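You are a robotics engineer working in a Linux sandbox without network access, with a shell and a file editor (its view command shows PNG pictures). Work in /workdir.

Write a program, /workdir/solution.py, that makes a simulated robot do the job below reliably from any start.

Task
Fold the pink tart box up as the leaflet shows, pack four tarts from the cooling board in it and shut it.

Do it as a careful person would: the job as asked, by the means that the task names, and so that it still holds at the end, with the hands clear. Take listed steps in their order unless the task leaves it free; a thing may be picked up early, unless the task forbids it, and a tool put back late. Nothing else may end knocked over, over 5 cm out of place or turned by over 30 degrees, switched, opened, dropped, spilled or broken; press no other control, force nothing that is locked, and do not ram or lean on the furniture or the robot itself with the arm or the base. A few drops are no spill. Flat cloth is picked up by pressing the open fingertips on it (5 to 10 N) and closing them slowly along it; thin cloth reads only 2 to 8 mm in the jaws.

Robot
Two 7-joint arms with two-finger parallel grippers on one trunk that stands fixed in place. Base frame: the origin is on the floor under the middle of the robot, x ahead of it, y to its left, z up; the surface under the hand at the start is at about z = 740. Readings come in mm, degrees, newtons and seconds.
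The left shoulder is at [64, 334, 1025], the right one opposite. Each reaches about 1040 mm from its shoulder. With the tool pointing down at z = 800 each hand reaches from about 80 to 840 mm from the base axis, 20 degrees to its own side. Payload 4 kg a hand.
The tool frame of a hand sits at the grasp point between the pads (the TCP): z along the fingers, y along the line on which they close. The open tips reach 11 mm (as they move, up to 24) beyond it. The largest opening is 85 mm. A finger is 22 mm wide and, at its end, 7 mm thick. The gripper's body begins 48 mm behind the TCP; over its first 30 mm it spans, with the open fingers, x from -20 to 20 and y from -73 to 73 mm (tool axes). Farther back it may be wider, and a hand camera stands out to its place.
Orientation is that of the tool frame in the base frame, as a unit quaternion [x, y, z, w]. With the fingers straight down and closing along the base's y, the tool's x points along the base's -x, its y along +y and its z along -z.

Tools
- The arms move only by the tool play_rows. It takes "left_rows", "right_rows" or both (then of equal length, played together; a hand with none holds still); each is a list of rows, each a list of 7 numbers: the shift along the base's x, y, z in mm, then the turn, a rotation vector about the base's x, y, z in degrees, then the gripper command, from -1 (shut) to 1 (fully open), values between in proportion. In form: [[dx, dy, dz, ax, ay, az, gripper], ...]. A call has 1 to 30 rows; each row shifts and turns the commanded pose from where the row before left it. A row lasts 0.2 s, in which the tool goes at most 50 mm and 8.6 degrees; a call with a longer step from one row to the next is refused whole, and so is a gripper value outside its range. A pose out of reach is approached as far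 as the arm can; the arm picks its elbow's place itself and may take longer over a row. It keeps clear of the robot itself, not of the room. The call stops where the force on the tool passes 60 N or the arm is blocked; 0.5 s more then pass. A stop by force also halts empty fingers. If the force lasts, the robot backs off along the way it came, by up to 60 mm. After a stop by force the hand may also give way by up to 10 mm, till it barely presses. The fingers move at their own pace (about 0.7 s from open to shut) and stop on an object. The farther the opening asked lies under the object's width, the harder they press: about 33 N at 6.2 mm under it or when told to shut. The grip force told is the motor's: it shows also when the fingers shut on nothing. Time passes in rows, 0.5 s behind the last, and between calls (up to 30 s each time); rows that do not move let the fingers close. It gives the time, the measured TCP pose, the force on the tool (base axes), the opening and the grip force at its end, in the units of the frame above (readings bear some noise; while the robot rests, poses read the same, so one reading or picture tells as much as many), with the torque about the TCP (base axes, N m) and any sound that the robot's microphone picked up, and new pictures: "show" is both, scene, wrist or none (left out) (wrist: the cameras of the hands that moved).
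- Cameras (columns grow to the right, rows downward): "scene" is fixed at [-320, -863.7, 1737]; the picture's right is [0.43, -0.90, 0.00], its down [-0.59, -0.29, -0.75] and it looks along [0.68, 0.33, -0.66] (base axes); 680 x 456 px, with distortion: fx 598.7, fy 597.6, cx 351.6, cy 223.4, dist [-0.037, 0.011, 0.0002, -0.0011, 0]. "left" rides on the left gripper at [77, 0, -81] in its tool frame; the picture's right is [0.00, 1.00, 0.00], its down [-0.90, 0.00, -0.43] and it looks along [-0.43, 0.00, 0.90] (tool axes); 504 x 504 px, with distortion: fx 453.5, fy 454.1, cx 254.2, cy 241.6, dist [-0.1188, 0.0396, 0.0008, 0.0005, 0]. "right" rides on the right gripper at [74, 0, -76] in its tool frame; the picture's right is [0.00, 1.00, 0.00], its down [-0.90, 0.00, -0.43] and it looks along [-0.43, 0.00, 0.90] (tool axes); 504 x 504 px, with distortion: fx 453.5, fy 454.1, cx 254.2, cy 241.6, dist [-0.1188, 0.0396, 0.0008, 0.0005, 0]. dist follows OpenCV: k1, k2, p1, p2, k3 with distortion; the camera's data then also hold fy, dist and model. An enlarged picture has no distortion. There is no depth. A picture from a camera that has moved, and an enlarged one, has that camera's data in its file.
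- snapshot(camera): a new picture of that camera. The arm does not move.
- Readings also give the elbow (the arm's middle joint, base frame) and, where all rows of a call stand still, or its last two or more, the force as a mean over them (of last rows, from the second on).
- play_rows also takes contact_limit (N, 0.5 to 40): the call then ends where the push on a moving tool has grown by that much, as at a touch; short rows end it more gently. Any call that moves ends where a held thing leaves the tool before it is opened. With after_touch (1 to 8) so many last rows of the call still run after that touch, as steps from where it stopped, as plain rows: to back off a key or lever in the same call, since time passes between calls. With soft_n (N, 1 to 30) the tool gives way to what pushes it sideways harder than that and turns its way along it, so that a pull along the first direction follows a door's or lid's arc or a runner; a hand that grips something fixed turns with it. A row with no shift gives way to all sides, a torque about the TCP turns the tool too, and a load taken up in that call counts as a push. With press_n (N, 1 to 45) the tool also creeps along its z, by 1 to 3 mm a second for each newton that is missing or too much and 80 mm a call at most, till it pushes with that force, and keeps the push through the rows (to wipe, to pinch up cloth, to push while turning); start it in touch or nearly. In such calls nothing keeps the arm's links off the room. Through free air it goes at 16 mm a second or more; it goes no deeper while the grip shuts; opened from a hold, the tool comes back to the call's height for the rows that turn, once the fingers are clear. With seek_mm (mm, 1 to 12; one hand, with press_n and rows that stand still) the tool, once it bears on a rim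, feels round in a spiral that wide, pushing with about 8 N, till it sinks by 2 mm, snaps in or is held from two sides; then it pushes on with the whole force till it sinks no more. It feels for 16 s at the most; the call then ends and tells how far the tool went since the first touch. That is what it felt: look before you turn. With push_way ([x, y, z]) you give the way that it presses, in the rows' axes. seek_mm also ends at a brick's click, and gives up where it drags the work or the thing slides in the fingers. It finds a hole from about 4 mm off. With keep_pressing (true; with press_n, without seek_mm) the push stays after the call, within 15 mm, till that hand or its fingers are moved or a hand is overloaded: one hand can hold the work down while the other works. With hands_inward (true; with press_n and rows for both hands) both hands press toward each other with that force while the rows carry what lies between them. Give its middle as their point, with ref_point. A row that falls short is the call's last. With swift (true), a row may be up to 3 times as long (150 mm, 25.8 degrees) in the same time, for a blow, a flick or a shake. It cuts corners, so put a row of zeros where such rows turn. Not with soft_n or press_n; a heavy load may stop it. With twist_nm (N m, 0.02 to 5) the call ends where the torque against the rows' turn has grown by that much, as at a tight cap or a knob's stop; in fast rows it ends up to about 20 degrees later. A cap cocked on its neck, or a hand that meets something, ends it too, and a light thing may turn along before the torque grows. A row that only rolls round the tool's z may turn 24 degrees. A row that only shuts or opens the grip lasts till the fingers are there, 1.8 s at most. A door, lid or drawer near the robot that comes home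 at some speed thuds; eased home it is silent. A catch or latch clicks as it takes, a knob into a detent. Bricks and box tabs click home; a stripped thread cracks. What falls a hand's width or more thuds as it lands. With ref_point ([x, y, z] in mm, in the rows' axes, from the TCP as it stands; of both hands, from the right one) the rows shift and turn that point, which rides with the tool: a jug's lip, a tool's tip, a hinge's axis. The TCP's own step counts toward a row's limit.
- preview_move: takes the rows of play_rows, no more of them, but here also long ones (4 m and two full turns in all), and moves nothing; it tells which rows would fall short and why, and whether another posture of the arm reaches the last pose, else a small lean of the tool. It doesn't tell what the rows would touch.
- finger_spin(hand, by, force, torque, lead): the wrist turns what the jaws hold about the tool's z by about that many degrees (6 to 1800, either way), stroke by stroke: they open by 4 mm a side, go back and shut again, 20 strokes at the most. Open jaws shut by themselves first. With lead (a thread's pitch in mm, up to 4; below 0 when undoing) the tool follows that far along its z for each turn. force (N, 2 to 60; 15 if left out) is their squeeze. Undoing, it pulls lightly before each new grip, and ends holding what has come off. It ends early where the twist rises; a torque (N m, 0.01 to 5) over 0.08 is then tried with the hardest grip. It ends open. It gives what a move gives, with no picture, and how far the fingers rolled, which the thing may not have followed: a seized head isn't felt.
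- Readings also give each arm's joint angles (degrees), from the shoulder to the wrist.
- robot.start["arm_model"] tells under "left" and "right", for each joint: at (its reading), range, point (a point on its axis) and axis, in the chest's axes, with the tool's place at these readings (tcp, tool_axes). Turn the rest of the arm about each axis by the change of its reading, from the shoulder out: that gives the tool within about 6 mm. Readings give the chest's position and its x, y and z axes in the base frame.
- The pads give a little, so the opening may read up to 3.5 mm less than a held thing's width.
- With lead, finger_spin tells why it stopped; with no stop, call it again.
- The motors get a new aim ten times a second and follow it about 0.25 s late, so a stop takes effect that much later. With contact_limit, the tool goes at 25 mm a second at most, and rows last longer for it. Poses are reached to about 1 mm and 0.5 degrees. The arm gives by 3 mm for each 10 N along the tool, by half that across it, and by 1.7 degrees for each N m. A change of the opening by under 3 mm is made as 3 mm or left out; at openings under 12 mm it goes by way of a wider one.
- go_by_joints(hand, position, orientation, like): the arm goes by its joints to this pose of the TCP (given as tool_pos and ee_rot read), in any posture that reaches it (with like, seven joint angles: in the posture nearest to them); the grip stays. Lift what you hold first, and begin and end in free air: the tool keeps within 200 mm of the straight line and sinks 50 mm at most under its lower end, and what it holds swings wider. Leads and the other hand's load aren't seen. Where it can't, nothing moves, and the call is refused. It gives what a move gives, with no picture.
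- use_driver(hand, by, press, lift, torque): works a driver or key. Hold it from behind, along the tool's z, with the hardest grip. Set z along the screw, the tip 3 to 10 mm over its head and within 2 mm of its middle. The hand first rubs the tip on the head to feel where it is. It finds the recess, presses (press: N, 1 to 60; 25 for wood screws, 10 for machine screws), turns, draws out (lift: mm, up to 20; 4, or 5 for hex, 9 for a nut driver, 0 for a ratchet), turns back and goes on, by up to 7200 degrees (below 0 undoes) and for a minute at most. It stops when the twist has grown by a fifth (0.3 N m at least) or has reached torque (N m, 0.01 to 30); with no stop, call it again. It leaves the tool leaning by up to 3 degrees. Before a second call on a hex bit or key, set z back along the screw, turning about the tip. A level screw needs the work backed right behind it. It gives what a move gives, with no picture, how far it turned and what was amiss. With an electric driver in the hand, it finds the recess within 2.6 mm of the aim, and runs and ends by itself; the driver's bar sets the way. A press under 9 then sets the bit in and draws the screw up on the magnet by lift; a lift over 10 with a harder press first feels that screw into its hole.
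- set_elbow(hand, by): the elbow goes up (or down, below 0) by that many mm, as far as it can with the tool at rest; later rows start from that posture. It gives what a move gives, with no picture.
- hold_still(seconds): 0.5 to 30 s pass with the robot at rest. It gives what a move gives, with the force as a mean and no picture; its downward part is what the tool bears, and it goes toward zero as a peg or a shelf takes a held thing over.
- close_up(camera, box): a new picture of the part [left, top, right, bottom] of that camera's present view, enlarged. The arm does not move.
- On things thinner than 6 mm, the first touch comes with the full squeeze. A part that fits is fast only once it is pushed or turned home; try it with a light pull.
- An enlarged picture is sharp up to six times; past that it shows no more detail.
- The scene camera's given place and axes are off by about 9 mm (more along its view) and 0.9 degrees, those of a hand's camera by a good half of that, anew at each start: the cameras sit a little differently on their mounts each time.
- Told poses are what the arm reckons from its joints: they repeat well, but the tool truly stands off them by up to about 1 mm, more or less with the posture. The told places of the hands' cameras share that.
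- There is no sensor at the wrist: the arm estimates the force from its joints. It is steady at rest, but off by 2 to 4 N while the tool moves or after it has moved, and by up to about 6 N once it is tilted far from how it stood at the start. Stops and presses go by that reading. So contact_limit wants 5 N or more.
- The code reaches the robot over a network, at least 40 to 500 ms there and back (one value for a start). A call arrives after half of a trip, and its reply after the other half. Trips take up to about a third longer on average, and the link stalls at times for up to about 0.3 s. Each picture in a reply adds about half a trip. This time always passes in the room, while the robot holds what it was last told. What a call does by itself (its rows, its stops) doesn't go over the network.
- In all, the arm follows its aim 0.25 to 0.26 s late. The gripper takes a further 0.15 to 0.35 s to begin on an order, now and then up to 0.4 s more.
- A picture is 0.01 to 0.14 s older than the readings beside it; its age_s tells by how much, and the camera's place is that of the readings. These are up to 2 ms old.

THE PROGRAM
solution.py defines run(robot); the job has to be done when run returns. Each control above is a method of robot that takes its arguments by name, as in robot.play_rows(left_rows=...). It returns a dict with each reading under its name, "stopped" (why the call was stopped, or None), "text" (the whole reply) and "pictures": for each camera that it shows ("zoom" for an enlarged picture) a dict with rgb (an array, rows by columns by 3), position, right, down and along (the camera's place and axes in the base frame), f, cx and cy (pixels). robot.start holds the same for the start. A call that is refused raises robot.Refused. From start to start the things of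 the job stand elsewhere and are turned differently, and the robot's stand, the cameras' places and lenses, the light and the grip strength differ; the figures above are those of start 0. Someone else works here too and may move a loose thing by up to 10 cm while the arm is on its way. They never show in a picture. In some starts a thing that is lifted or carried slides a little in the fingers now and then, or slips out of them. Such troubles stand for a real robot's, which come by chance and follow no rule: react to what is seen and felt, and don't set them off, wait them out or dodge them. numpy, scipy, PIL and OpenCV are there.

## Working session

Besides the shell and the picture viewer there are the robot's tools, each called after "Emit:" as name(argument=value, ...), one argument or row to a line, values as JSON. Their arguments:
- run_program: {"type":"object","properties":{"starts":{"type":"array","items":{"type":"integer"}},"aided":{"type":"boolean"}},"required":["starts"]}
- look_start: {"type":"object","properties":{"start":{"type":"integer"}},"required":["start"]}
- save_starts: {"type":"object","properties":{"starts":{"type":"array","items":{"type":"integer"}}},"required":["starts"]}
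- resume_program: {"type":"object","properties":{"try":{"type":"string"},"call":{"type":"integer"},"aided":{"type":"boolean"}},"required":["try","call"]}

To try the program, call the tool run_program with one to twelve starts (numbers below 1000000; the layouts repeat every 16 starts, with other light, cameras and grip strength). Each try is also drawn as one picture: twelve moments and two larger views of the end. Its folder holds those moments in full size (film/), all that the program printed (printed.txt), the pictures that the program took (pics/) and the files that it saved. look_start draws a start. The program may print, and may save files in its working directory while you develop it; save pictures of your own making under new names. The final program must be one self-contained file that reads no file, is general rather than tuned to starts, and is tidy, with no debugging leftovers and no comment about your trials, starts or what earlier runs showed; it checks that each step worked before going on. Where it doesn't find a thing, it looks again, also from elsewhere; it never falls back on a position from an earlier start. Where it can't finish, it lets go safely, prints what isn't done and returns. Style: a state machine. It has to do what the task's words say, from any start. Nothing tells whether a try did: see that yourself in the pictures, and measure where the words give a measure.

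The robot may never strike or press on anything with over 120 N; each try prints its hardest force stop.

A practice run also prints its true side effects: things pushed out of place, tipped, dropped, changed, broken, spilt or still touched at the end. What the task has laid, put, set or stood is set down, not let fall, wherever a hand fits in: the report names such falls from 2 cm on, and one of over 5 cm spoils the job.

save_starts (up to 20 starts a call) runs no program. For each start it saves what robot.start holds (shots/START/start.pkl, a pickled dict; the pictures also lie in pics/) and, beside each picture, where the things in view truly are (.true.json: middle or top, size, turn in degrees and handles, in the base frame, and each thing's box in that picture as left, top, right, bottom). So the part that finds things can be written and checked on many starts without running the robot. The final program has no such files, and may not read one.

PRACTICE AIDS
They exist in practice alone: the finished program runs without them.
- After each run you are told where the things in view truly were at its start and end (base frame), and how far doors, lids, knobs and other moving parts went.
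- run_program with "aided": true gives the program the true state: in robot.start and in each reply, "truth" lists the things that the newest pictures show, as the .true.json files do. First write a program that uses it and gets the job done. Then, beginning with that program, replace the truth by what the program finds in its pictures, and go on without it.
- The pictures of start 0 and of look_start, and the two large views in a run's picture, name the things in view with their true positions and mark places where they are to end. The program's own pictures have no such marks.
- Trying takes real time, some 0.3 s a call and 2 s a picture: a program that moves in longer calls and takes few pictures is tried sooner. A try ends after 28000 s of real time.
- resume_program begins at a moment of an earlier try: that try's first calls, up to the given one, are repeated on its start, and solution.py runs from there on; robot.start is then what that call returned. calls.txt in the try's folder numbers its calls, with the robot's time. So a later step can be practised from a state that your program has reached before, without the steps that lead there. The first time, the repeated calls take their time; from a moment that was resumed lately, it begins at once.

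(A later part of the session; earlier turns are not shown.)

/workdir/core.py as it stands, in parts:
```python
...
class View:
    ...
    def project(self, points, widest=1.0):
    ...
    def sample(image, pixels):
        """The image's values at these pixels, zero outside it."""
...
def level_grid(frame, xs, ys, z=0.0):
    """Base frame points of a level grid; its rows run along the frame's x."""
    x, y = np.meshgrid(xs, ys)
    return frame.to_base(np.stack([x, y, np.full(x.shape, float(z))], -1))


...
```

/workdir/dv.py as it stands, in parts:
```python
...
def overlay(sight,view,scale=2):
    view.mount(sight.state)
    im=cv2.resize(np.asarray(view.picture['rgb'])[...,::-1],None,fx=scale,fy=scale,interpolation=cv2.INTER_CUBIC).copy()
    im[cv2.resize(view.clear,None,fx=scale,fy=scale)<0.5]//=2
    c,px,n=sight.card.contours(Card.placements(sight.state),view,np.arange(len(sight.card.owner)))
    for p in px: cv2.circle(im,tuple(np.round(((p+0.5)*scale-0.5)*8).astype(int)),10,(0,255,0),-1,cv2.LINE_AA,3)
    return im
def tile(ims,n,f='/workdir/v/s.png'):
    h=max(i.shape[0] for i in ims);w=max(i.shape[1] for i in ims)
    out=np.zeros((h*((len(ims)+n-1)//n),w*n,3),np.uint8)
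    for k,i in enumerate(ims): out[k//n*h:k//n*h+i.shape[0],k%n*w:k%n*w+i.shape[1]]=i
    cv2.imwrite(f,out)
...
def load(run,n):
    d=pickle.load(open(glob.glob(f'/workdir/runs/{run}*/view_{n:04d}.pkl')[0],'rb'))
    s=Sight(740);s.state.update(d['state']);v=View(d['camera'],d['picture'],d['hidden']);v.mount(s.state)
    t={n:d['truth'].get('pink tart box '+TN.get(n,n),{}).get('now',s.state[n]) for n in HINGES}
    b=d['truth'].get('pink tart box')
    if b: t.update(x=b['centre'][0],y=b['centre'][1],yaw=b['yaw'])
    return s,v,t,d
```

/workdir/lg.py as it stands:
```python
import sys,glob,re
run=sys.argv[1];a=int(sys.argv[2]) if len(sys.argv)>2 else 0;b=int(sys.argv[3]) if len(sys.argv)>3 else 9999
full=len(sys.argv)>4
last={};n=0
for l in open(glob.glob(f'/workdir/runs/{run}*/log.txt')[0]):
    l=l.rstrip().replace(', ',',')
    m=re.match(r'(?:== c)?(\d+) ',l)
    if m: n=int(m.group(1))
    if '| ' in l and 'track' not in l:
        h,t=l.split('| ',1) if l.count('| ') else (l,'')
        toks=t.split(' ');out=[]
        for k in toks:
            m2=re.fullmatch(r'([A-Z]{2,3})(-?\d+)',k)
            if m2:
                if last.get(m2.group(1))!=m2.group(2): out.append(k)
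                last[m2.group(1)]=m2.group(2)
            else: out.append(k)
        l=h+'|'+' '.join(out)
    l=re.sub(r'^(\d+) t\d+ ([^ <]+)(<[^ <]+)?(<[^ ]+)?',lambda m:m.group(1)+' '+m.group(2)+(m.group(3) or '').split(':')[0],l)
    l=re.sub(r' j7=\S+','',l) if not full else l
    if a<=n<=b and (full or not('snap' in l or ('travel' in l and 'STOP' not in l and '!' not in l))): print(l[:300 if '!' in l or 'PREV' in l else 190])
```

Emit:
run_program(
  starts=[0,2,7,15],
  aided=true,
)

```text
start 0: the program ran to its end; ended at 754 s after 441 calls; force stops 0; side effects: none; picture: runs/053_start0/film.png
truly, at the start (base frame, mm): pink tart box middle [563.0, -427.0, 741.0], turned 131.0 degrees; tart middle [901.0, -257.0, 759.0], turned 77.0 degrees; pink tart box inside top [562.0, -428.0, 743.0], turned 131.0 degrees; tart middle [795.0, -129.0, 759.0], turned 151.0 degrees; tart middle [848.0, -193.0, 759.0], turned 114.0 degrees; tart middle [955.0, -320.0, 759.0], turned 40.0 degrees; pink tart box right back ear middle [421.0, -420.0, 741.0], turned to 0.0 degrees (shut 90.0, open 0.0); pink tart box right side middle [499.0, -353.0, 741.0], turned to 0.0 degrees (shut 90.0, open 0.0); pink tart box back wall middle [485.0, -494.0, 741.0], turned to -0.0 degrees (shut 90.0, open 0.0); pink tart box right lid wing middle [351.0, -494.0, 741.0], turned to 0.0 degrees (shut 90.0, open 0.0); pink tart box lid middle [411.0, -559.0, 741.0], turned to 0.0 degrees (shut 90.0, open 0.0); pink tart box right front ear middle [578.0, -284.0, 741.0], turned to -0.0 degrees (shut 90.0, open 0.0); pink tart box left back ear middle [550.0, -568.0, 741.0], turned to 0.0 degrees (shut 90.0, open 0.0); pink tart box front wall middle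 [641.0, -359.0, 741.0], turned to -0.0 degrees (shut 90.0, open 0.0); pink tart box left side middle [627.0, -501.0, 741.0], turned to 0.0 degrees (shut 90.0, open 0.0); pink tart box wall top middle [660.0, -343.0, 741.0], turned to 0.0 degrees (shut 90.0, open 0.0)
truly, at the end (base frame, mm): pink tart box middle [522.0, -385.0, 741.0], turned 135.0 degrees; pink tart box inside top [520.0, -386.0, 743.0], turned 135.0 degrees; pink tart box right side middle [468.0, -331.0, 763.0], turned to 90.1 degrees (shut 90.0, open 0.0); pink tart box right lid wing middle [468.0, -338.0, 768.0], turned to 93.6 degrees (shut 90.0, open 0.0); pink tart box wall top middle [577.0, -329.0, 785.0], turned to 81.4 degrees (shut 90.0, open 0.0); pink tart box lid flap middle [571.0, -335.0, 768.0], turned to 86.7 degrees (shut 90.0, open 0.0); pink tart box inner wall middle [574.0, -332.0, 764.0], turned to 97.5 degrees (shut 90.0, open 0.0); pink tart box front wall middle [579.0, -327.0, 763.0], turned to 89.4 degrees (shut 90.0, open 0.0); pink tart box lid middle [517.0, -390.0, 785.0], turned to 92.7 degrees (shut 90.0, open 0.0); pink tart box right back ear middle [429.0, -404.0, 763.0], turned to 89.3 degrees (shut 90.0, open 0.0); pink tart box left back ear middle [503.0, -477.0, 763.0], turned to 89.3 degrees (shut 90.0, open 0.0); pink tart box back wall middle [463.0, -444.0, 763.0], turned to 87.0 degrees (shut 90.0, open 0.0); pink tart box left lid wing middle [569.0, -438.0, 768.0], turned to 95.8 degrees (shut 90.0, open 0.0); pink tart box left side middle [576.0, -439.0, 763.0], turned to 90.2 degrees (shut 90.0, open 0.0); crate end middle [322.0, -767.0, 810.0], turned -135.0 degrees; tart box leaflet middle [667.0, -740.0, 873.0], turned -123.0 degrees
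truly, parts that move: pink tart box right back ear turns from 90 (shut) to 0 (open) degrees: 0 at the start, -51.3 to 159.9 on the way, 89.3 at the end; pink tart box right side turns from 90 (shut) to 0 (open) degrees: 0 at the start, 0 to 152.3 on the way, 90.1 at the end; pink tart box back wall turns from 90 (shut) to 0 (open) degrees: -0 at the start, -0 to 90.6 on the way, 87 at the end; pink tart box right lid wing turns from 90 (shut) to 0 (open) degrees: 0 at the start, 0 to 159.1 on the way, 93.6 at the end; pink tart box lid turns from 90 (shut) to 0 (open) degrees: 0 at the start, -11.4 to 92.7 on the way, 92.7 at the end; pink tart box right front ear turns from 90 (shut) to 0 (open) degrees: -0 at the start, -51.3 to 142.6 on the way, 89.6 at the end; pink tart box left back ear turns from 90 (shut) to 0 (open) degrees: 0 at the start, -67.2 to 156.8 on the way, 89.3 at the end; pink tart box front wall turns from 90 (shut) to 0 (open) degrees: -0 at the start, -0 to 91.5 on the way, 89.4 at the end
end c441 t754 real 441s err[-0.5, -1.6, 0.9] -0.0 RBE93/89 | FW89 WT81 IW98 BW87 LID93 FL87 LS90 LBE89 LFE90 LW96 RS90 RBE89 RFE90 RW94

start 2: the program ran to its end; ended at 524 s after 292 calls; force stops 1, the hardest at 60 N; side effects: none; picture: runs/053_start2/film.png
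truly, at the start (base frame, mm): pink tart box middle [645.0, 78.0, 741.0], turned -175.0 degrees; tart middle [762.0, 302.0, 759.0], turned 126.0 degrees; pink tart box inside top [646.0, 76.0, 743.0], turned -175.0 degrees; tart middle [679.0, 304.0, 759.0], turned 163.0 degrees; tart middle [596.0, 305.0, 759.0], turned -160.0 degrees; tart middle [845.0, 301.0, 759.0], turned 89.0 degrees; pink tart box right back ear middle [557.0, -33.0, 741.0], turned to 0.0 degrees (shut 90.0, open 0.0); pink tart box right lid wing middle [576.0, -134.0, 741.0], turned to 0.0 degrees (shut 90.0, open 0.0); pink tart box right side middle [548.0, 69.0, 741.0], turned to 0.0 degrees (shut 90.0, open 0.0); pink tart box back wall middle [655.0, -25.0, 741.0], turned to -0.0 degrees (shut 90.0, open 0.0); pink tart box lid middle [663.0, -123.0, 741.0], turned to 0.0 degrees (shut 90.0, open 0.0); pink tart box right front ear middle [539.0, 174.0, 741.0], turned to -0.0 degrees (shut 90.0, open 0.0); pink tart box inner wall middle [632.0, 230.0, 741.0], turned to 0.0 degrees (shut 90.0, open 0.0); pink tart box lid flap middle [672.0, -216.0, 741.0], turned to 0.0 degrees (shut 90.0, open 0.0); pink tart box wall top middle [634.0, 205.0, 741.0], turned to 0.0 degrees (shut 90.0, open 0.0); pink tart box front wall middle [636.0, 180.0, 741.0], turned to -0.0 degrees (shut 90.0, open 0.0)
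truly, at the end (base frame, mm): pink tart box middle [549.0, 54.0, 741.0], turned 178.0 degrees; tart middle [762.0, 302.0, 759.0], turned 126.0 degrees; pink tart box inside top [549.0, 52.0, 743.0], turned 178.0 degrees; tart middle [679.0, 304.0, 759.0], turned 163.0 degrees; tart middle [596.0, 305.0, 759.0], turned -160.0 degrees; pink tart box right side middle [471.0, 56.0, 763.0], turned to 86.8 degrees (shut 90.0, open 0.0); pink tart box right front ear middle [500.0, 140.0, 764.0], turned to 76.3 degrees (shut 90.0, open 0.0); pink tart box inner wall middle [552.0, 184.0, 781.0], turned to 32.8 degrees (shut 90.0, open 0.0); pink tart box right back ear middle [493.0, -22.0, 764.0], turned to 91.4 degrees (shut 90.0, open 0.0); pink tart box wall top middle [552.0, 179.0, 757.0], turned to 31.8 degrees (shut 90.0, open 0.0); pink tart box front wall middle [551.0, 156.0, 748.0], turned to 17.8 degrees (shut 90.0, open 0.0); pink tart box left back ear middle [601.0, -25.0, 765.0], turned to 91.3 degrees (shut 90.0, open 0.0); pink tart box left front ear middle [602.0, 135.0, 765.0], turned to 80.8 degrees (shut 90.0, open 0.0); pink tart box back wall middle [546.0, -49.0, 742.0], turned to 0.1 degrees (shut 90.0, open 0.0); pink tart box lid middle [543.0, -147.0, 742.0], turned to -0.1 degrees (shut 90.0, open 0.0); pink tart box left lid wing middle [632.0, -152.0, 742.0], turned to -0.0 degrees (shut 90.0, open 0.0)
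truly, parts that move: pink tart box right back ear turns from 90 (shut) to 0 (open) degrees: 0 at the start, -54.4 to 156.7 on the way, 91.4 at the end; pink tart box right lid wing turns from 90 (shut) to 0 (open) degrees: 0 at the start, 0 to 0 on the way, -0 at the end; pink tart box right side turns from 90 (shut) to 0 (open) degrees: 0 at the start, 0 to 153.3 on the way, 86.8 at the end; pink tart box back wall turns from 90 (shut) to 0 (open) degrees: -0 at the start, -0 to 0.6 on the way, 0.1 at the end; pink tart box lid turns from 90 (shut) to 0 (open) degrees: 0 at the start, -0.6 to 0 on the way, -0.1 at the end; pink tart box right front ear turns from 90 (shut) to 0 (open) degrees: -0 at the start, -54.4 to 132.4 on the way, 76.3 at the end; pink tart box inner wall turns from 90 (shut) to 0 (open) degrees: 0 at the start, 0 to 61.1 on the way, 32.8 at the end; pink tart box lid flap turns from 90 (shut) to 0 (open) degrees: 0 at the start, 0 to 0 on the way, 0 at the end
c139 fold_back_ears: the box has left its place at the edge
c229 roll_front: the left arm stopped: stopped in row 1 (left hand): the force on the tool passed its limit at 60 N (the readings are from after the stop); the commanded pose is now the measured one
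c274 roll_front: the tabs did not catch in their slots
While letting go: the left arm stopped: out of reach
c282 roll_front: the left arm stopped: out of reach
While letting go: the left arm stopped: out of reach
c289 roll_front: the left arm stopped: out of reach
While letting go: the left arm stopped: out of reach
Not done
end c292 t524 real 297s err[1.2, 1.9, 0.3] -0.6 FW55/18 WT42/32 IW96/33 LFE89/81 RFE90/76 | FW18 WT32 IW33 LS86 LBE91 LFE81 RS87 RBE91 RFE76

start 7: the program ran to its end; ended at 250 s after 143 calls; force stops 1, the hardest at 60 N; side effects: none; picture: runs/053_start7/film.png
truly, at the start (base frame, mm): pink tart box middle [636.0, -464.0, 741.0], turned 134.0 degrees; tart middle [897.0, -195.0, 759.0], turned 99.0 degrees; pink tart box inside top [635.0, -465.0, 743.0], turned 134.0 degrees; tart middle [733.0, -220.0, 759.0], turned 173.0 degrees; tart middle [815.0, -207.0, 759.0], turned 136.0 degrees; tart middle [651.0, -232.0, 759.0], turned -150.0 degrees; pink tart box right back ear middle [494.0, -465.0, 741.0], turned to 0.0 degrees (shut 90.0, open 0.0); pink tart box back wall middle [561.0, -536.0, 741.0], turned to -0.0 degrees (shut 90.0, open 0.0); pink tart box right side middle [568.0, -393.0, 741.0], turned to 0.0 degrees (shut 90.0, open 0.0); pink tart box right lid wing middle [427.0, -542.0, 741.0], turned to 0.0 degrees (shut 90.0, open 0.0); pink tart box lid middle [491.0, -604.0, 741.0], turned to 0.0 degrees (shut 90.0, open 0.0); pink tart box left back ear middle [630.0, -606.0, 741.0], turned to 0.0 degrees (shut 90.0, open 0.0); pink tart box right front ear middle [644.0, -321.0, 741.0], turned to -0.0 degrees (shut 90.0, open 0.0); pink tart box left side middle [704.0, -535.0, 741.0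], turned to 0.0 degrees (shut 90.0, open 0.0); pink tart box left lid wing middle [550.0, -669.0, 741.0], turned to 0.0 degrees (shut 90.0, open 0.0); pink tart box front wall middle [710.0, -393.0, 741.0], turned to -0.0 degrees (shut 90.0, open 0.0)
truly, at the end (base frame, mm): pink tart box middle [453.0, -380.0, 741.0], turned 136.0 degrees; tart middle [896.0, -193.0, 759.0], turned 92.0 degrees; pink tart box inside top [452.0, -381.0, 743.0], turned 136.0 degrees; tart middle [731.0, -199.0, 759.0], turned 166.0 degrees; tart middle [813.0, -196.0, 759.0], turned 129.0 degrees; tart middle [648.0, -203.0, 759.0], turned -157.0 degrees; pink tart box right front ear middle [466.0, -245.0, 761.0], turned to -0.5 degrees (shut 90.0, open 0.0); pink tart box right side middle [393.0, -321.0, 762.0], turned to 67.7 degrees (shut 90.0, open 0.0); pink tart box right back ear middle [321.0, -394.0, 761.0], turned to -0.5 degrees (shut 90.0, open 0.0); pink tart box front wall middle [525.0, -306.0, 742.0], turned to 0.4 degrees (shut 90.0, open 0.0); pink tart box wall top middle [543.0, -288.0, 742.0], turned to -0.0 degrees (shut 90.0, open 0.0); pink tart box inner wall middle [560.0, -270.0, 742.0], turned to -0.0 degrees (shut 90.0, open 0.0); pink tart box back wall middle [381.0, -454.0, 742.0], turned to 0.1 degrees (shut 90.0, open 0.0); pink tart box lid middle [313.0, -524.0, 742.0], turned to -0.1 degrees (shut 90.0, open 0.0); pink tart box left lid wing middle [375.0, -588.0, 742.0], turned to -0.0 degrees (shut 90.0, open 0.0); pink tart box left back ear middle [452.0, -521.0, 742.0], turned to 0.4 degrees (shut 90.0, open 0.0)
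truly, parts that move: pink tart box right back ear turns from 90 (shut) to 0 (open) degrees: 0 at the start, -0.5 to 0 on the way, -0.5 at the end; pink tart box back wall turns from 90 (shut) to 0 (open) degrees: -0 at the start, -0 to 0.2 on the way, 0.1 at the end; pink tart box right side turns from 90 (shut) to 0 (open) degrees: 0 at the start, 0 to 123.4 on the way, 67.7 at the end; pink tart box right lid wing turns from 90 (shut) to 0 (open) degrees: 0 at the start, 0 to 0 on the way, 0 at the end; pink tart box lid turns from 90 (shut) to 0 (open) degrees: 0 at the start, -0.1 to 0 on the way, -0.1 at the end; pink tart box left back ear turns from 90 (shut) to 0 (open) degrees: 0 at the start, 0 to 0.4 on the way, 0.4 at the end; pink tart box right front ear turns from 90 (shut) to 0 (open) degrees: -0 at the start, -0.5 to -0 on the way, -0.5 at the end; pink tart box left side turns from 90 (shut) to 0 (open) degrees: 0 at the start, -0.1 to 0.4 on the way, 0.1 at the end
c83 fold_right_side: the left arm stopped: stopped in row 22 (right hand): the force on the tool passed its limit at 60 N (the readings are from after the stop); the commanded pose is now the measured one
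c90 fold_right_side: the box has left its place at the edge
c119 fold_right_side: the box was not recognised
c140 fold_right_side: the box was not recognised
Not done
end c143 t250 real 137s err[-0.7, 0.7, 0.6] 0.1 RS0/68 | RS68

start 15: the program ran to its end; ended at 255 s after 115 calls; force stops 4, the hardest at 69 N; side effects: none; picture: runs/053_start15/film.png
truly, at the start (base frame, mm): pink tart box middle [663.0, 34.0, 741.0], turned -178.0 degrees; tart middle [734.0, 330.0, 759.0], turned 117.0 degrees; pink tart box inside top [663.0, 32.0, 743.0], turned -178.0 degrees; tart middle [570.0, 358.0, 759.0], turned -169.0 degrees; tart middle [815.0, 316.0, 759.0], turned 80.0 degrees; tart middle [652.0, 344.0, 759.0], turned 154.0 degrees; pink tart box right back ear middle [569.0, -73.0, 741.0], turned to 0.0 degrees (shut 90.0, open 0.0); spindle cap middle [450.0, 590.0, 748.0], turned 0.0 degrees; pink tart box right side middle [565.0, 30.0, 741.0], turned to 0.0 degrees (shut 90.0, open 0.0); juice strainer middle [370.0, 585.0, 753.0], turned 0.0 degrees; pink tart box right lid wing middle [583.0, -174.0, 741.0], turned to 0.0 degrees (shut 90.0, open 0.0); pink tart box right front ear middle [560.0, 135.0, 741.0], turned to -0.0 degrees (shut 90.0, open 0.0); cooling board middle [692.0, 337.0, 745.0], turned 80.0 degrees; press spindle middle [370.0, 700.0, 782.0], turned 0.0 degrees; pink tart box back wall middle [667.0, -69.0, 741.0], turned to -0.0 degrees (shut 90.0, open 0.0); spindle holder middle [370.0, 700.0, 762.0], turned 0.0 degrees
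truly, at the end (base frame, mm): pink tart box middle [540.0, 31.0, 742.0], turned -178.0 degrees; tart middle [734.0, 330.0, 759.0], turned 117.0 degrees; pink tart box inside top [540.0, 29.0, 743.0], turned -178.0 degrees; tart middle [815.0, 316.0, 759.0], turned 80.0 degrees; tart middle [652.0, 344.0, 759.0], turned 154.0 degrees; pink tart box right side middle [463.0, 28.0, 763.0], turned to 89.7 degrees (shut 90.0, open 0.0); pink tart box right front ear middle [447.0, 129.0, 763.0], turned to -27.0 degrees (shut 90.0, open 0.0); pink tart box right back ear middle [456.0, -73.0, 763.0], turned to -27.1 degrees (shut 90.0, open 0.0); pink tart box front wall middle [536.0, 134.0, 742.0], turned to -0.0 degrees (shut 90.0, open 0.0); pink tart box left front ear middle [588.0, 115.0, 765.0], turned to 81.5 degrees (shut 90.0, open 0.0); pink tart box back wall middle [544.0, -72.0, 742.0], turned to 0.0 degrees (shut 90.0, open 0.0); pink tart box left side middle [618.0, 34.0, 763.0], turned to 86.1 degrees (shut 90.0, open 0.0); pink tart box wall top middle [535.0, 159.0, 742.0], turned to 0.3 degrees (shut 90.0, open 0.0); pink tart box inner wall middle [534.0, 183.0, 742.0], turned to -0.0 degrees (shut 90.0, open 0.0); pink tart box left back ear middle [629.0, -67.0, 762.0], turned to -16.7 degrees (shut 90.0, open 0.0); pink tart box right lid wing middle [460.0, -177.0, 742.0], turned to 0.0 degrees (shut 90.0, open 0.0)
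truly, parts that move: pink tart box right back ear turns from 90 (shut) to 0 (open) degrees: 0 at the start, -57.3 to 0 on the way, -27.1 at the end; pink tart box right side turns from 90 (shut) to 0 (open) degrees: 0 at the start, 0 to 154.3 on the way, 89.7 at the end; pink tart box right lid wing turns from 90 (shut) to 0 (open) degrees: 0 at the start, 0 to 0 on the way, 0 at the end; pink tart box right front ear turns from 90 (shut) to 0 (open) degrees: -0 at the start, -57.3 to -0 on the way, -27 at the end; pink tart box back wall turns from 90 (shut) to 0 (open) degrees: -0 at the start, -0 to 0.3 on the way, 0 at the end; pink tart box lid turns from 90 (shut) to 0 (open) degrees: 0 at the start, -0.3 to 0 on the way, -0 at the end; pink tart box front wall turns from 90 (shut) to 0 (open) degrees: -0 at the start, -0 to -0 on the way, -0 at the end; pink tart box wall top turns from 90 (shut) to 0 (open) degrees: 0 at the start, 0 to 0.3 on the way, 0.3 at the end
c102 fold_left_side: the right arm stopped: out of reach
While letting go: the right arm stopped: stopped in row 6 (right hand): the arm was blocked (hand on the other arm); the commanded pose is now the measured one
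While letting go: the left arm stopped: stopped in row 4 (right hand): the force on the tool passed its limit at 62 N (the readings are from after the stop) (hand on the other arm); the commanded pose is now the measured one
c106 fold_left_side: the right arm stopped: stopped in row 5 (right hand): the arm was blocked (hand on the other arm); the commanded pose is now the measured one
While letting go: the right arm stopped: stopped in row 5 (right hand): the arm was blocked (hand on the other arm); the commanded pose is now the measured one
While letting go: the left arm stopped: stopped in row 4 (left hand): the force on the tool passed its limit at 64 N (the readings are from after the stop) (hand on the other arm); the commanded pose is now the measured one
c110 fold_left_side: the right arm stopped: stopped in row 5 (right hand): the arm was blocked (hand on the other arm); the commanded pose is now the measured one
While letting go: the right arm stopped: stopped in row 5 (right hand): the arm was blocked (hand on the other arm); the commanded pose is now the measured one
While letting go: the left arm stopped: stopped in row 3 (right hand): the force on the tool passed its limit at 69 N (the readings are from after the stop) (hand on the other arm); the commanded pose is now the measured one
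c113 fold_left_side: the right arm stopped: stopped in row 4 (right hand): the arm was blocked (hand on the other arm); the commanded pose is now the measured one
While letting go: the right arm stopped: stopped in row 5 (right hand): the arm was blocked (hand on the other arm); the commanded pose is now the measured one
While letting go: the left arm stopped: stopped in row 3 (right hand): the force on the tool passed its limit at 62 N (the readings are from after the stop) (hand on the other arm); the commanded pose is now the measured one
Not done
end c115 t255 real 127s err[0.9, -2.2, 0.8] -0.4  | LS86 LBE-17 LFE82 RS90 RBE-27 RFE-27
```

```bash
cd /workdir; python lg.py 053_start7 17 125 | cut -c1-200 | grep -v "probe:\|overfold:11[0-9][0-9]<lift_from_below L3" | head -90
```

```text
== c17 t34 place_box err[-0.3,-0.3,0.6] 0.2  edge 229,224 |
   track True 0.81 0.1s err[-0.3,-0.0,0.6] 0.2  | est
23 place_box:1343 R1 tip[-143.7,-66.2,3.2] F[-1.9,1.2,-0.4] w0.0 |box[-0.3,-0.0] 0.2
24 place_box:1344 R18 tip[-23.9,-10.9,3.2] F[-1.7,-0.2,-1.6] w0.0 |box[109.3,34.9] -0.8
25 place_box:1345 R3 tip[-33.3,-14.1,72.5] F[0.1,0.9,-2.8] w0.0 |box[109.3,34.9] -0.8
   track True 0.82 0.3s err[-0.3,-0.4,0.6] -0.5  | est
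31 place_box:1343 R1 tip[-143.5,-26.1,3.0] F[0.1,2.1,2.6] w0.0 |box[-0.3,-0.4] -0.5
32 place_box:1344 R13 tip[-57.0,15.2,3.3] F[-2.8,-0.1,-1.2] w0.0 |box[76.2,20.8] 7.5
33 place_box:1345 R3 tip[-65.4,10.9,72.4] F[-2.0,2.1,-2.8] w0.0 |box[76.2,20.8] 7.5
   track True 0.80 0.1s err[-0.8,-0.6,0.6] -0.2  | est
39 place_box:1343 R1 tip[-131.0,230.0,3.1] F[-1.3,0.9,2.2] w0.0 |box[-0.8,-0.6] -0.2
40 place_box:1344 R6 tip[-98.6,245.7,3.0] F[-2.4,-0.7,-0.4] w0.0 |box[4.2,-0.4] -4.2
41 place_box:1345 R3 tip[-106.5,240.3,72.2] F[-1.8,1.3,-1.6] w0.0 |box[4.2,-0.4] -4.2
   track True 0.84 0.1s err[-0.9,-0.1,0.6] -0.2  | est
47 place_box:1343 R1 tip[-0.2,-195.4,0.0] F[-1.6,2.8,4.0] w0.0 |box[-0.9,-0.1] -0.2
48 place_box:1344 R4 tip[-0.9,-171.7,0.0] F[-2.1,-2.3,0.5] w0.0 |box[-0.5,11.2] -0.2
49 place_box:1345 R3 tip[0.3,-180.5,69.1] F[-3.0,0.6,-2.6] w0.0 |box[-1.2,11.9] -0.2
   track True 0.80 0.1s err[-1.2,0.2,0.6] -0.3  | est
53 place_box:1343 R2 tip[143.3,-88.4,-6.5] F[-1.4,1.0,-2.0] w0.0 |box[-1.2,0.2] -0.3
54 place_box:1344 R4 tip[121.4,-99.3,-6.5] F[-2.3,-0.2,-2.3] w0.0 |box[-5.4,0.4] -1.3
55 place_box:1345 R3 tip[130.5,-94.2,64.1] F[-1.2,-0.0,-3.6] w0.0 |box[-5.4,0.4] -1.3
   track True 0.80 0.1s err[-0.3,-0.4,0.6] 0.3  | est
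== c57 t100 calibrate err[-0.3,-0.4,0.6] 0.3  edge 37,41 |
== c69 t121 fold_right_side err[-0.3,-0.1,0.6] 0.2  edge 37,41 |
   track True 0.82 0.2s err[-0.6,-0.1,0.6] 0.2  | est
74 press_down:1113<hold R2 tip[-24.7,19.3,4.7] F[-1.6,2.2,-0.2] w0.0 |box[-0.6,-0.1] 0.2
75 press_down:1117<hold R6 tip[-25.4,20.0,2.5] F[4.5,6.4,27.4] w0.0 |box[-1.3,0.7] 0.2
76 press_down:1119<hold R3 tip[-25.5,20.0,2.5] F[1.9,3.9,28.4] w0.0 |box[-1.3,0.7] 0.2
   track True 0.70 1.0s err[-1.0,0.4,0.6] 0.3  | est
81 lift_from_below:1165<fold L3 tip[146.1,-8.7,-23.2] F[-0.1,-2.2,-1.5] w0.0 |box[-1.0,0.4] 0.3
82 lift_from_below:1165<fold L1 tip[116.2,-10.2,-23.8] F[-0.2,-1.1,-1.0] w0.0 |box[-1.0,0.4] 0.3
83 overfold:1130<lift_from_below L22 tip[39.6,-7.4,36.9] F[1.5,-2.6,1.5] w0.0 |box[-15.1,2.0] -2.7 RS123 STOP stopped in row 22 (right hand): the force on the tool passed its limit at 60 N (
FAILURE fold_right_side the left arm stopped: stopped in row 22 (right hand): the force on the tool passed its limit at 60 N (the readings are from after the stop); the commanded pose is now
84 withdraw:1634<recover L4 tip[86.8,-8.7,71.0] F[0.6,-1.1,-0.9] w0.0 |box[-18.6,2.7] -2.7 RS68
85 rise:754<withdraw L4 tip[87.3,-7.5,184.2] F[-0.0,-1.7,-1.1] w0.0 |box[-18.6,2.7] -2.7
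86 rise:754<withdraw R5 tip[-26.1,19.8,175.8] F[-1.8,1.3,-1.0] w0.0 |box[-18.6,2.7] -2.7
== c88 t156 fold_right_side err[-18.6,2.7,0.6] -2.7 RS0/68 edge 37,41 |
   track True 0.60 1.1s err[-1.4,0.2,0.6] 0.1 RS0/68 | est
FAILURE fold_right_side the box has left its place at the edge
91 rise:754<withdraw L2 tip[195.5,-63.5,182.1] F[0.2,-0.8,-1.3] w0.0 |box[-1.4,0.2] 0.1
== c93 t163 place_box err[-1.4,0.2,0.6] 0.1 RS0/68 edge 61,52 |
   track True 0.58 1.2s err[-1.2,0.6,0.6] 0.1 RS0/68 | est
101 place_box:1343 R1 tip[-142.7,-15.2,3.0] F[-0.7,2.2,3.4] w0.0 |box[-1.2,0.6] 0.1
102 place_box:1344 R5 tip[-112.0,-15.1,3.1] F[-4.0,1.3,1.0] w0.0 |box[18.5,4.2] 3.1
103 place_box:1345 R3 tip[-121.5,-14.9,72.7] F[-0.7,1.6,-2.9] w0.0 |box[18.5,4.2] 3.1
   track True 0.59 1.2s err[-0.6,1.2,0.6] 0.1 RS0/68 | est
== c105 t181 fold_right_side err[-0.6,1.2,0.6] 0.1 RS0/68 edge 35,40 |
   track True 0.62 1.3s err[-1.2,0.6,0.6] 0.1 RS0/68 | est
111 press_down:1113<hold R2 tip[-25.0,20.9,5.2] F[-1.0,1.1,-0.5] w0.0 |box[-1.2,0.6] 0.1
112 press_down:1117<hold R6 tip[-25.5,20.3,2.5] F[2.6,4.2,27.6] w0.0 |box[-1.2,0.6] 0.1
113 press_down:1119<hold R3 tip[-25.4,20.3,2.5] F[1.7,2.0,29.7] w0.0 |box[-1.2,0.6] 0.1
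   track False 0.30 1.3s err[-1.2,0.6,0.6] 0.1 RS0/68 | est
   track False 0.27 1.3s err[-1.2,0.6,0.6] 0.1 RS0/68 | est
   track False 0.35 1.3s err[-1.2,0.6,0.6] 0.1 RS0/68 | est
FAILURE fold_right_side the box was not recognised
120 rise:754<withdraw R5 tip[-23.1,22.1,162.5] F[-3.0,0.4,-3.2] w0.0 |box[-1.2,0.6] 0.1
== c122 t215 place_box err[-1.2,0.6,0.6] 0.1 RS0/68 edge 35,39 |
```

```bash
cd /workdir && python lg.py 053_start15 94 104 full | cut -c1-330; echo; python lg.py 053_start2 60 140 | cut -c1-160 | grep -v "probe:\|overfold:11[0-9][0-9]<lift_[a-z_]* [LR]3"
```

```text
94 swing_ear:1222<fold R1 tip[-120.9,-100.6,17.6] F[0.0,0.1,-1.8] w0.0 j7=41/66/10/46/-12/55/-31,el455 |box[-1.8,0.4] -0.3
95 swing_ear:1224<fold R19 tip[-39.7,-51.8,16.9] F[0.7,-0.5,-0.8] w0.0 j7=33/54/-11/75/14/38/-47,el533 |box[-1.8,0.4] -0.3 LFE140
96 wait:634<swing_ear L0 tip[-3.2,44.2,9.8] F[-1.1,-2.4,31.0] w0.0 j7=26/68/-53/96/101/81/-139,el445 |box[-1.8,0.4] -0.3 LS87
97 swing_ear:1227<fold R9 tip[-54.8,-118.9,167.3] F[-0.5,-0.9,-1.5] w0.0 j7=38/52/-12/50/12/66/-47,el547 |box[-1.8,0.4] -0.3 LS86 LFE82
98 travel:728<look R4 tip[-64.2,-19.7,213.1] F[0.5,0.6,-0.6] w85.2 j7=31/52/-13/41/10/84/-37,el544 |box[-1.8,0.4] -0.3
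99 look:1009<fold snap right |box[-1.8,0.4] -0.3
   track True 0.98 0.5s err[-1.0,-0.1,0.8] -0.4  | est LFE83
100 travel:728<swing_ear R6 tip[54.5,-66.4,179.9] F[-0.3,0.1,-1.1] w0.0 j7=39/44/-13/62/10/74/-48,el590 |box[-1.0,-0.1] -0.4 !right hand out of reach,approached as far as the arm can: row 4 (row 4: the arm would meet the other arm; short by 36.0 mm and 1.0 degrees)
101 travel:728<swing_ear R3 tip[54.2,-66.5,179.4] F[-0.3,0.1,-1.1] w0.0 j7=39/44/-13/61/10/74/-48,el589 |box[-1.0,-0.1] -0.4 !right hand out of reach,approached as far as the arm can: row 1 (row 1: the arm would meet the other arm; short by 38.0 mm and 1.0 degrees)
102 travel:728<swing_ear R3 tip[54.2,-66.5,179.5] F[-0.3,0.3,-0.9] w0.0 j7=39/44/-13/61/10/74/-48,el589 |box[-1.0,-0.1] -0.4 !right hand out of reach,approached as far as the arm can: row 1 (row 1: the arm would meet the other arm; short by 38.0 mm and 1.0 degrees)
FAILURE fold_left_side the right arm stopped: out of reach
103 rise:754<withdraw L5 tip[-0.2,40.2,160.0] F[-3.3,-1.0,1.0] w0.0 j7=22/54/-62/92/87/86/-123,el538 |box[0.9,-2.2] -0.4
104 travel:728<park R7 tip[50.9,-3.0,224.7] F[2.4,-2.7,-0.5] w0.0 j7=25/38/-13/65/-6/78/-35,el615 |box[0.9,-2.2] -0.4 STOP stopped in row 6 (right hand): the arm was blocked (hand on the oth

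60 turn_wrist_over:743<approach L0 tip[183.5,-71.7,140.9] F[0.2,1.8,-0.7] w85.2 |box[0.7,-0.3] 0.2
62 lift_from_below:1165<fold L2 tip[145.3,-10.1,-25.7] F[-0.4,-0.2,-2.3] w0.0 |box[0.7,-0.3] 0.2
63 lift_from_below:1165<fold L1 tip[115.5,-10.4,-24.9] F[1.2,0.0,-1.0] w0.0 |box[0.7,-0.3] 0.2
64 overfold:1130<lift_from_below L22 tip[42.5,-10.6,30.7] F[13.5,-0.6,6.8] w0.0 |box[-0.3,-0.3] 0.2 RS143 RBE-16 RFE-16
69 wait:634<overfold L0 tip[34.6,-10.2,28.1] F[5.4,0.6,3.6] w0.0 R0 tip[-28.8,19.2,2.5] F[3.0,6.2,27.0] w0.0 |box[-2.3,-0.3] -0.8
70 overfold:1136<lift_from_below L6 tip[115.2,-10.5,79.7] F[-0.6,0.3,-1.4] w0.0 |box[-2.3,-0.3] -0.8 RS90 RBE-28 RFE-28
71 rise:754<look L2 tip[115.2,-10.4,114.9] F[-0.9,0.5,-2.8] w0.0 |box[-2.3,-0.3] -0.8
   track True 0.86 0.9s err[0.2,0.1,0.3] -0.5  | est RS90 RFE-28 RBE-28
== c73 t135 fold_left_side err[0.2,0.1,0.3] -0.5  edge 46,43 |
74 rise:754<park R4 tip[-18.2,23.4,82.2] F[1.0,2.7,-2.2] w0.0 |box[2.2,1.1] -0.5
   track True 0.87 0.1s err[0.9,-0.0,0.3] -0.6  | est
80 press_down:1113<hold L2 tip[-2.4,43.1,13.6] F[0.5,1.9,-1.3] w0.0 |box[0.9,-0.0] -0.6
81 press_down:1117<hold L6 tip[-2.8,43.1,8.9] F[9.1,-4.3,33.4] w0.0 |box[0.9,-0.0] 0.4
82 press_down:1119<hold L3 tip[-2.8,43.0,9.0] F[3.3,-0.1,31.2] w0.0 |box[0.9,-0.0] 0.4
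   track True 0.86 0.2s err[1.0,-0.3,0.3] 0.4  | est
88 lift_by_edge:1193<fold R6 tip[-130.3,40.7,4.2] F[-13.5,0.5,-1.6] w0.0 |box[1.0,-0.3] -0.6 LS3
89 lift_by_edge:1196<fold R9 tip[-109.9,40.4,30.1] F[0.7,2.9,-1.6] w0.0 |box[1.0,-0.3] -0.6
90 lift_by_edge:1198<fold R1 tip[-139.5,39.9,32.8] F[0.8,3.4,0.2] w0.0 |box[1.0,-0.3] -0.6
91 rise:754<lift_by_edge R4 tip[-139.7,39.9,164.9] F[0.1,2.3,-3.5] w0.0 |box[1.0,-0.3] -0.6
   track True 0.85 1.1s err[0.8,-0.1,0.3] -0.4 LS0/3 LBE7/0 | est LS0 LFE-1 LBE7
97 lift_by_edge:1193<fold R7 tip[-129.5,41.2,5.0] F[-18.3,-1.0,-0.6] w0.0 |box[0.7,0.9] -0.4 LS7
98 lift_by_edge:1196<fold R9 tip[-115.4,41.6,32.3] F[-7.5,2.9,0.4] w0.0 |box[1.7,0.9] -0.4 LS50
99 lift_by_edge:1198<fold R1 tip[-138.7,40.1,32.4] F[1.4,2.9,-0.3] w0.0 |box[1.7,0.9] -0.4 LS21
100 lift_by_edge:1204<fold R3 tip[-138.5,-44.3,10.2] F[0.5,4.9,-2.5] w0.0 |box[1.7,0.9] -0.4
101 lift_by_edge:1205<fold R8 tip[-102.4,-44.3,37.9] F[-4.2,1.2,0.6] w0.0 |box[1.7,0.9] -0.4 LS73
102 overfold:1130<lift_by_edge R11 tip[-60.5,-44.3,29.5] F[-5.8,3.9,5.4] w0.0 |box[1.7,0.9] -0.4 LS138 LBE-7 LFE-7
107 wait:634<overfold L0 tip[-1.9,43.3,9.1] F[4.6,0.6,31.9] w0.0 R0 tip[-57.1,-44.0,25.4] F[-6.9,2.5,6.4] w0.0 |box[1.7,0.9] -0.4
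108 overfold:1136<lift_by_edge R6 tip[-119.2,-44.0,88.7] F[1.3,1.2,-1.3] w0.0 |box[1.7,0.9] -0.4 LS86 LBE-12 LFE-12
109 rise:754<lift_by_edge R3 tip[-119.3,-45.5,167.9] F[0.5,2.9,-0.6] w0.0 |box[1.7,0.9] -0.4
   track True 0.97 1.5s err[1.0,0.2,0.3] -0.1  | est LS87 LFE-12 LBE-12
113 swing_ear:1221<fold R3 tip[-120.4,-102.1,54.0] F[-0.1,2.1,0.8] w0.0 |box[0.0,0.1] -0.1
114 swing_ear:1222<fold R1 tip[-119.2,-101.8,16.8] F[-0.3,1.0,-1.1] w0.0 |box[0.0,0.1] -0.1
115 swing_ear:1224<fold R19 tip[-44.4,-51.0,20.8] F[-3.8,2.2,1.8] w0.0 |box[16.8,16.4] 12.9 LS136 LBE-13 LFE-5
116 wait:634<swing_ear L0 tip[-0.4,54.6,8.9] F[7.3,10.8,31.1] w0.0 |box[15.8,15.4] 12.9 LFE-4
117 swing_ear:1227<fold R9 tip[-57.5,-121.2,167.4] F[0.3,1.8,-2.7] w0.0 |box[15.8,13.4] 13.9 LS86 LFE2 RBE-27 RFE-27
   track True 0.91 2.4s err[0.7,1.0,0.3] -0.4  | est LFE2
121 swing_ear:1221<fold R3 tip[-113.4,-108.8,54.6] F[0.5,3.2,0.2] w0.0 |box[0.4,-0.0] 0.6
122 swing_ear:1222<fold R1 tip[-112.0,-108.3,17.4] F[0.2,1.9,-1.3] w0.0 |box[0.4,-0.0] 0.6
123 swing_ear:1224<fold R19 tip[-40.8,-50.6,18.2] F[0.3,3.8,-1.9] w0.0 |box[-0.5,0.2] 0.6 LS84 LFE143
124 wait:634<swing_ear L0 tip[-8.3,41.0,9.1] F[5.9,6.0,32.0] w0.0 |box[-0.8,-0.8] 0.6
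125 swing_ear:1227<fold R9 tip[-55.0,-117.4,167.7] F[0.0,3.6,-1.2] w0.0 |box[-0.8,-0.8] 0.6 LFE84
   track True 0.98 0.5s err[0.4,0.2,0.3] 0.2  | est LFE84
129 swing_ear:1221<fold R3 tip[125.1,-93.4,51.5] F[0.8,2.8,-1.8] w0.0 |box[0.4,0.2] 0.2
130 swing_ear:1222<fold R1 tip[125.6,-93.2,16.8] F[0.9,3.7,-0.4] w0.0 |box[0.4,0.2] 0.2
131 swing_ear:1224<fold R19 tip[31.5,-57.6,20.2] F[-10.4,-10.4,-2.9] w0.0 |box[0.1,-0.8] 0.2 LFE83 RS86 RFE132
132 wait:634<swing_ear L0 tip[-6.9,41.4,9.4] F[5.3,11.1,30.9] w0.0 R0 tip[32.0,-57.4,20.0] F[-9.9,-9.9,-2.8] w0.0 |box[0.4,0.2] 0.2
133 swing_ear:1227<fold R9 tip[51.9,-112.6,167.0] F[0.9,2.4,-2.7] w0.0 |box[0.1,-0.8] 0.2 RFE77
   track True 0.93 0.5s err[0.8,-0.3,0.3] 0.1  | est RFE77
== c135 t258 fold_back_ears err[0.8,-0.3,0.3] 0.1  edge -3,61 |
137 rise:754<look L4 tip[-6.7,30.8,91.5] F[-1.7,0.6,-3.7] w0.0 |box[1.1,-3.5] 0.1
   track True 0.97 0.2s err[0.6,-0.1,0.3] 0.1  | est
FAILURE fold_back_ears the box has left its place at the edge
== c140 t265 place_box err[0.6,-0.1,0.3] 0.1  edge -4,59 |
```

```bash
cd /workdir && python lg.py 053_start7 76 84 full | cut -c1-250; python lg.py 053_start2 82 82 full | cut -c1-200;  python lg.py 053_start2 129 132 full | cut -c1-250; ls runs/053_start7/film; python - <<'E'
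from dv import *
d=pickle.load(open('runs/053_start7/state_0017.pkl','rb'))
T=d['table'];im=np.dstack([np.clip(T.room*4,0,255).astype(np.uint8)]*3)
s,v,t,dd=load('053_start7',19)
px=v.project(level_grid(T.ground,T.SPAN,T.SPAN));a=v.sample(v.rgb,px)[...,::-1].astype(np.uint8).copy();a[(T.room>0)&(T.room<3)]=(0,255,0)
ims=[a]
for n in (27,35,43):
    s,v,t,dd=load('053_start7',n);px=v.project(level_grid(T.ground,T.SPAN,T.SPAN));a=v.sample(v.rgb,px)[...,::-1].astype(np.uint8).copy();a[(T.room>0)&(T.room<3)]=(0,255,0);ims.append(a)
s,v,t,dd=load('053_start7',78);ims.append(overlay(s,v,1))
ims.append(cv2.imread(sorted(glob.glob('runs/053_start7/film/*'))[6]))
tile(ims,3)
E
```

```text
76 press_down:1119<hold R3 tip[-25.5,20.0,2.5] F[1.9,3.9,28.4] w0.0 j7=-12/38/-0/114/-0/27/-33,el614 |box[-1.3,0.7] 0.2
77 travel:728<look L4 tip[124.2,-20.2,193.8] F[-0.5,-1.8,-1.5] w85.1 j7=78/35/12/97/57/13/-79,el629 |box[-1.3,0.7] 0.2
78 look:1009<fold_right_side snap left |box[-1.3,0.7] 0.2
   track True 0.70 1.0s err[-1.0,0.4,0.6] 0.3  | est
80 travel:728<approach L4 tip[156.4,-10.3,67.2] F[0.1,-1.6,-1.1] w0.0 j7=93/49/26/112/-26/-22/-11,el557 |box[-1.0,0.4] 0.3
81 lift_from_below:1165<fold L3 tip[146.1,-8.7,-23.2] F[-0.1,-2.2,-1.5] w0.0 j7=88/61/21/107/-25/-30/-14,el484 |box[-1.0,0.4] 0.3
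82 lift_from_below:1165<fold L1 tip[116.2,-10.2,-23.8] F[-0.2,-1.1,-1.0] w0.0 j7=86/62/21/102/-24/-26/-13,el478 |box[-1.0,0.4] 0.3
83 overfold:1130<lift_from_below L22 tip[39.6,-7.4,36.9] F[1.5,-2.6,1.5] w0.0 j7=83/60/25/89/-23/-11/-10,el496 |box[-15.1,2.0] -2.7 RS123 STOP stopped in row 22 (right hand): the force on th
FAILURE fold_right_side the left arm stopped: stopped in row 22 (right hand): the force on the tool passed its limit at 60 N (the readings are from after the stop); the commanded pose is now
84 withdraw:1634<recover L4 tip[86.8,-8.7,71.0] F[0.6,-1.1,-0.9] w0.0 j7=88/53/26/99/-24/-12/-9,el538 |box[-18.6,2.7] -2.7 RS68
82 press_down:1119<hold L3 tip[-2.8,43.0,9.0] F[3.3,-0.1,31.2] w0.0 j7=-108/-56/-146/106/-124/-12/56,el517 |box[0.9,-0.0] 0.4
129 swing_ear:1221<fold R3 tip[125.1,-93.4,51.5] F[0.8,2.8,-1.8] w0.0 j7=48/48/-11/79/10/54/-47,el569 |box[0.4,0.2] 0.2
130 swing_ear:1222<fold R1 tip[125.6,-93.2,16.8] F[0.9,3.7,-0.4] w0.0 j7=48/50/-10/81/10/50/-47,el553 |box[0.4,0.2] 0.2
131 swing_ear:1224<fold R19 tip[31.5,-57.6,20.2] F[-10.4,-10.4,-2.9] w0.0 j7=41/56/-10/67/10/58/-37,el520 |box[0.1,-0.8] 0.2 LFE83 RS86 RFE132
132 wait:634<swing_ear L0 tip[-6.9,41.4,9.4] F[5.3,11.1,30.9] w0.0 j7=-108/-56/-147/104/-125/-16/56,el514 R0 tip[32.0,-57.4,20.0] F[-9.9,-9.9,-2.8] w0.0 j7=41/56/-10/66/10/58/-37,el519 |box[
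00_0s.png
01_18s.png
02_39s.png
03_57s.png
04_77s.png
05_94s.png
06_109s.png
07_130s.png
08_158s.png
09_187s.png
10_223s.png
11_250s.png
```

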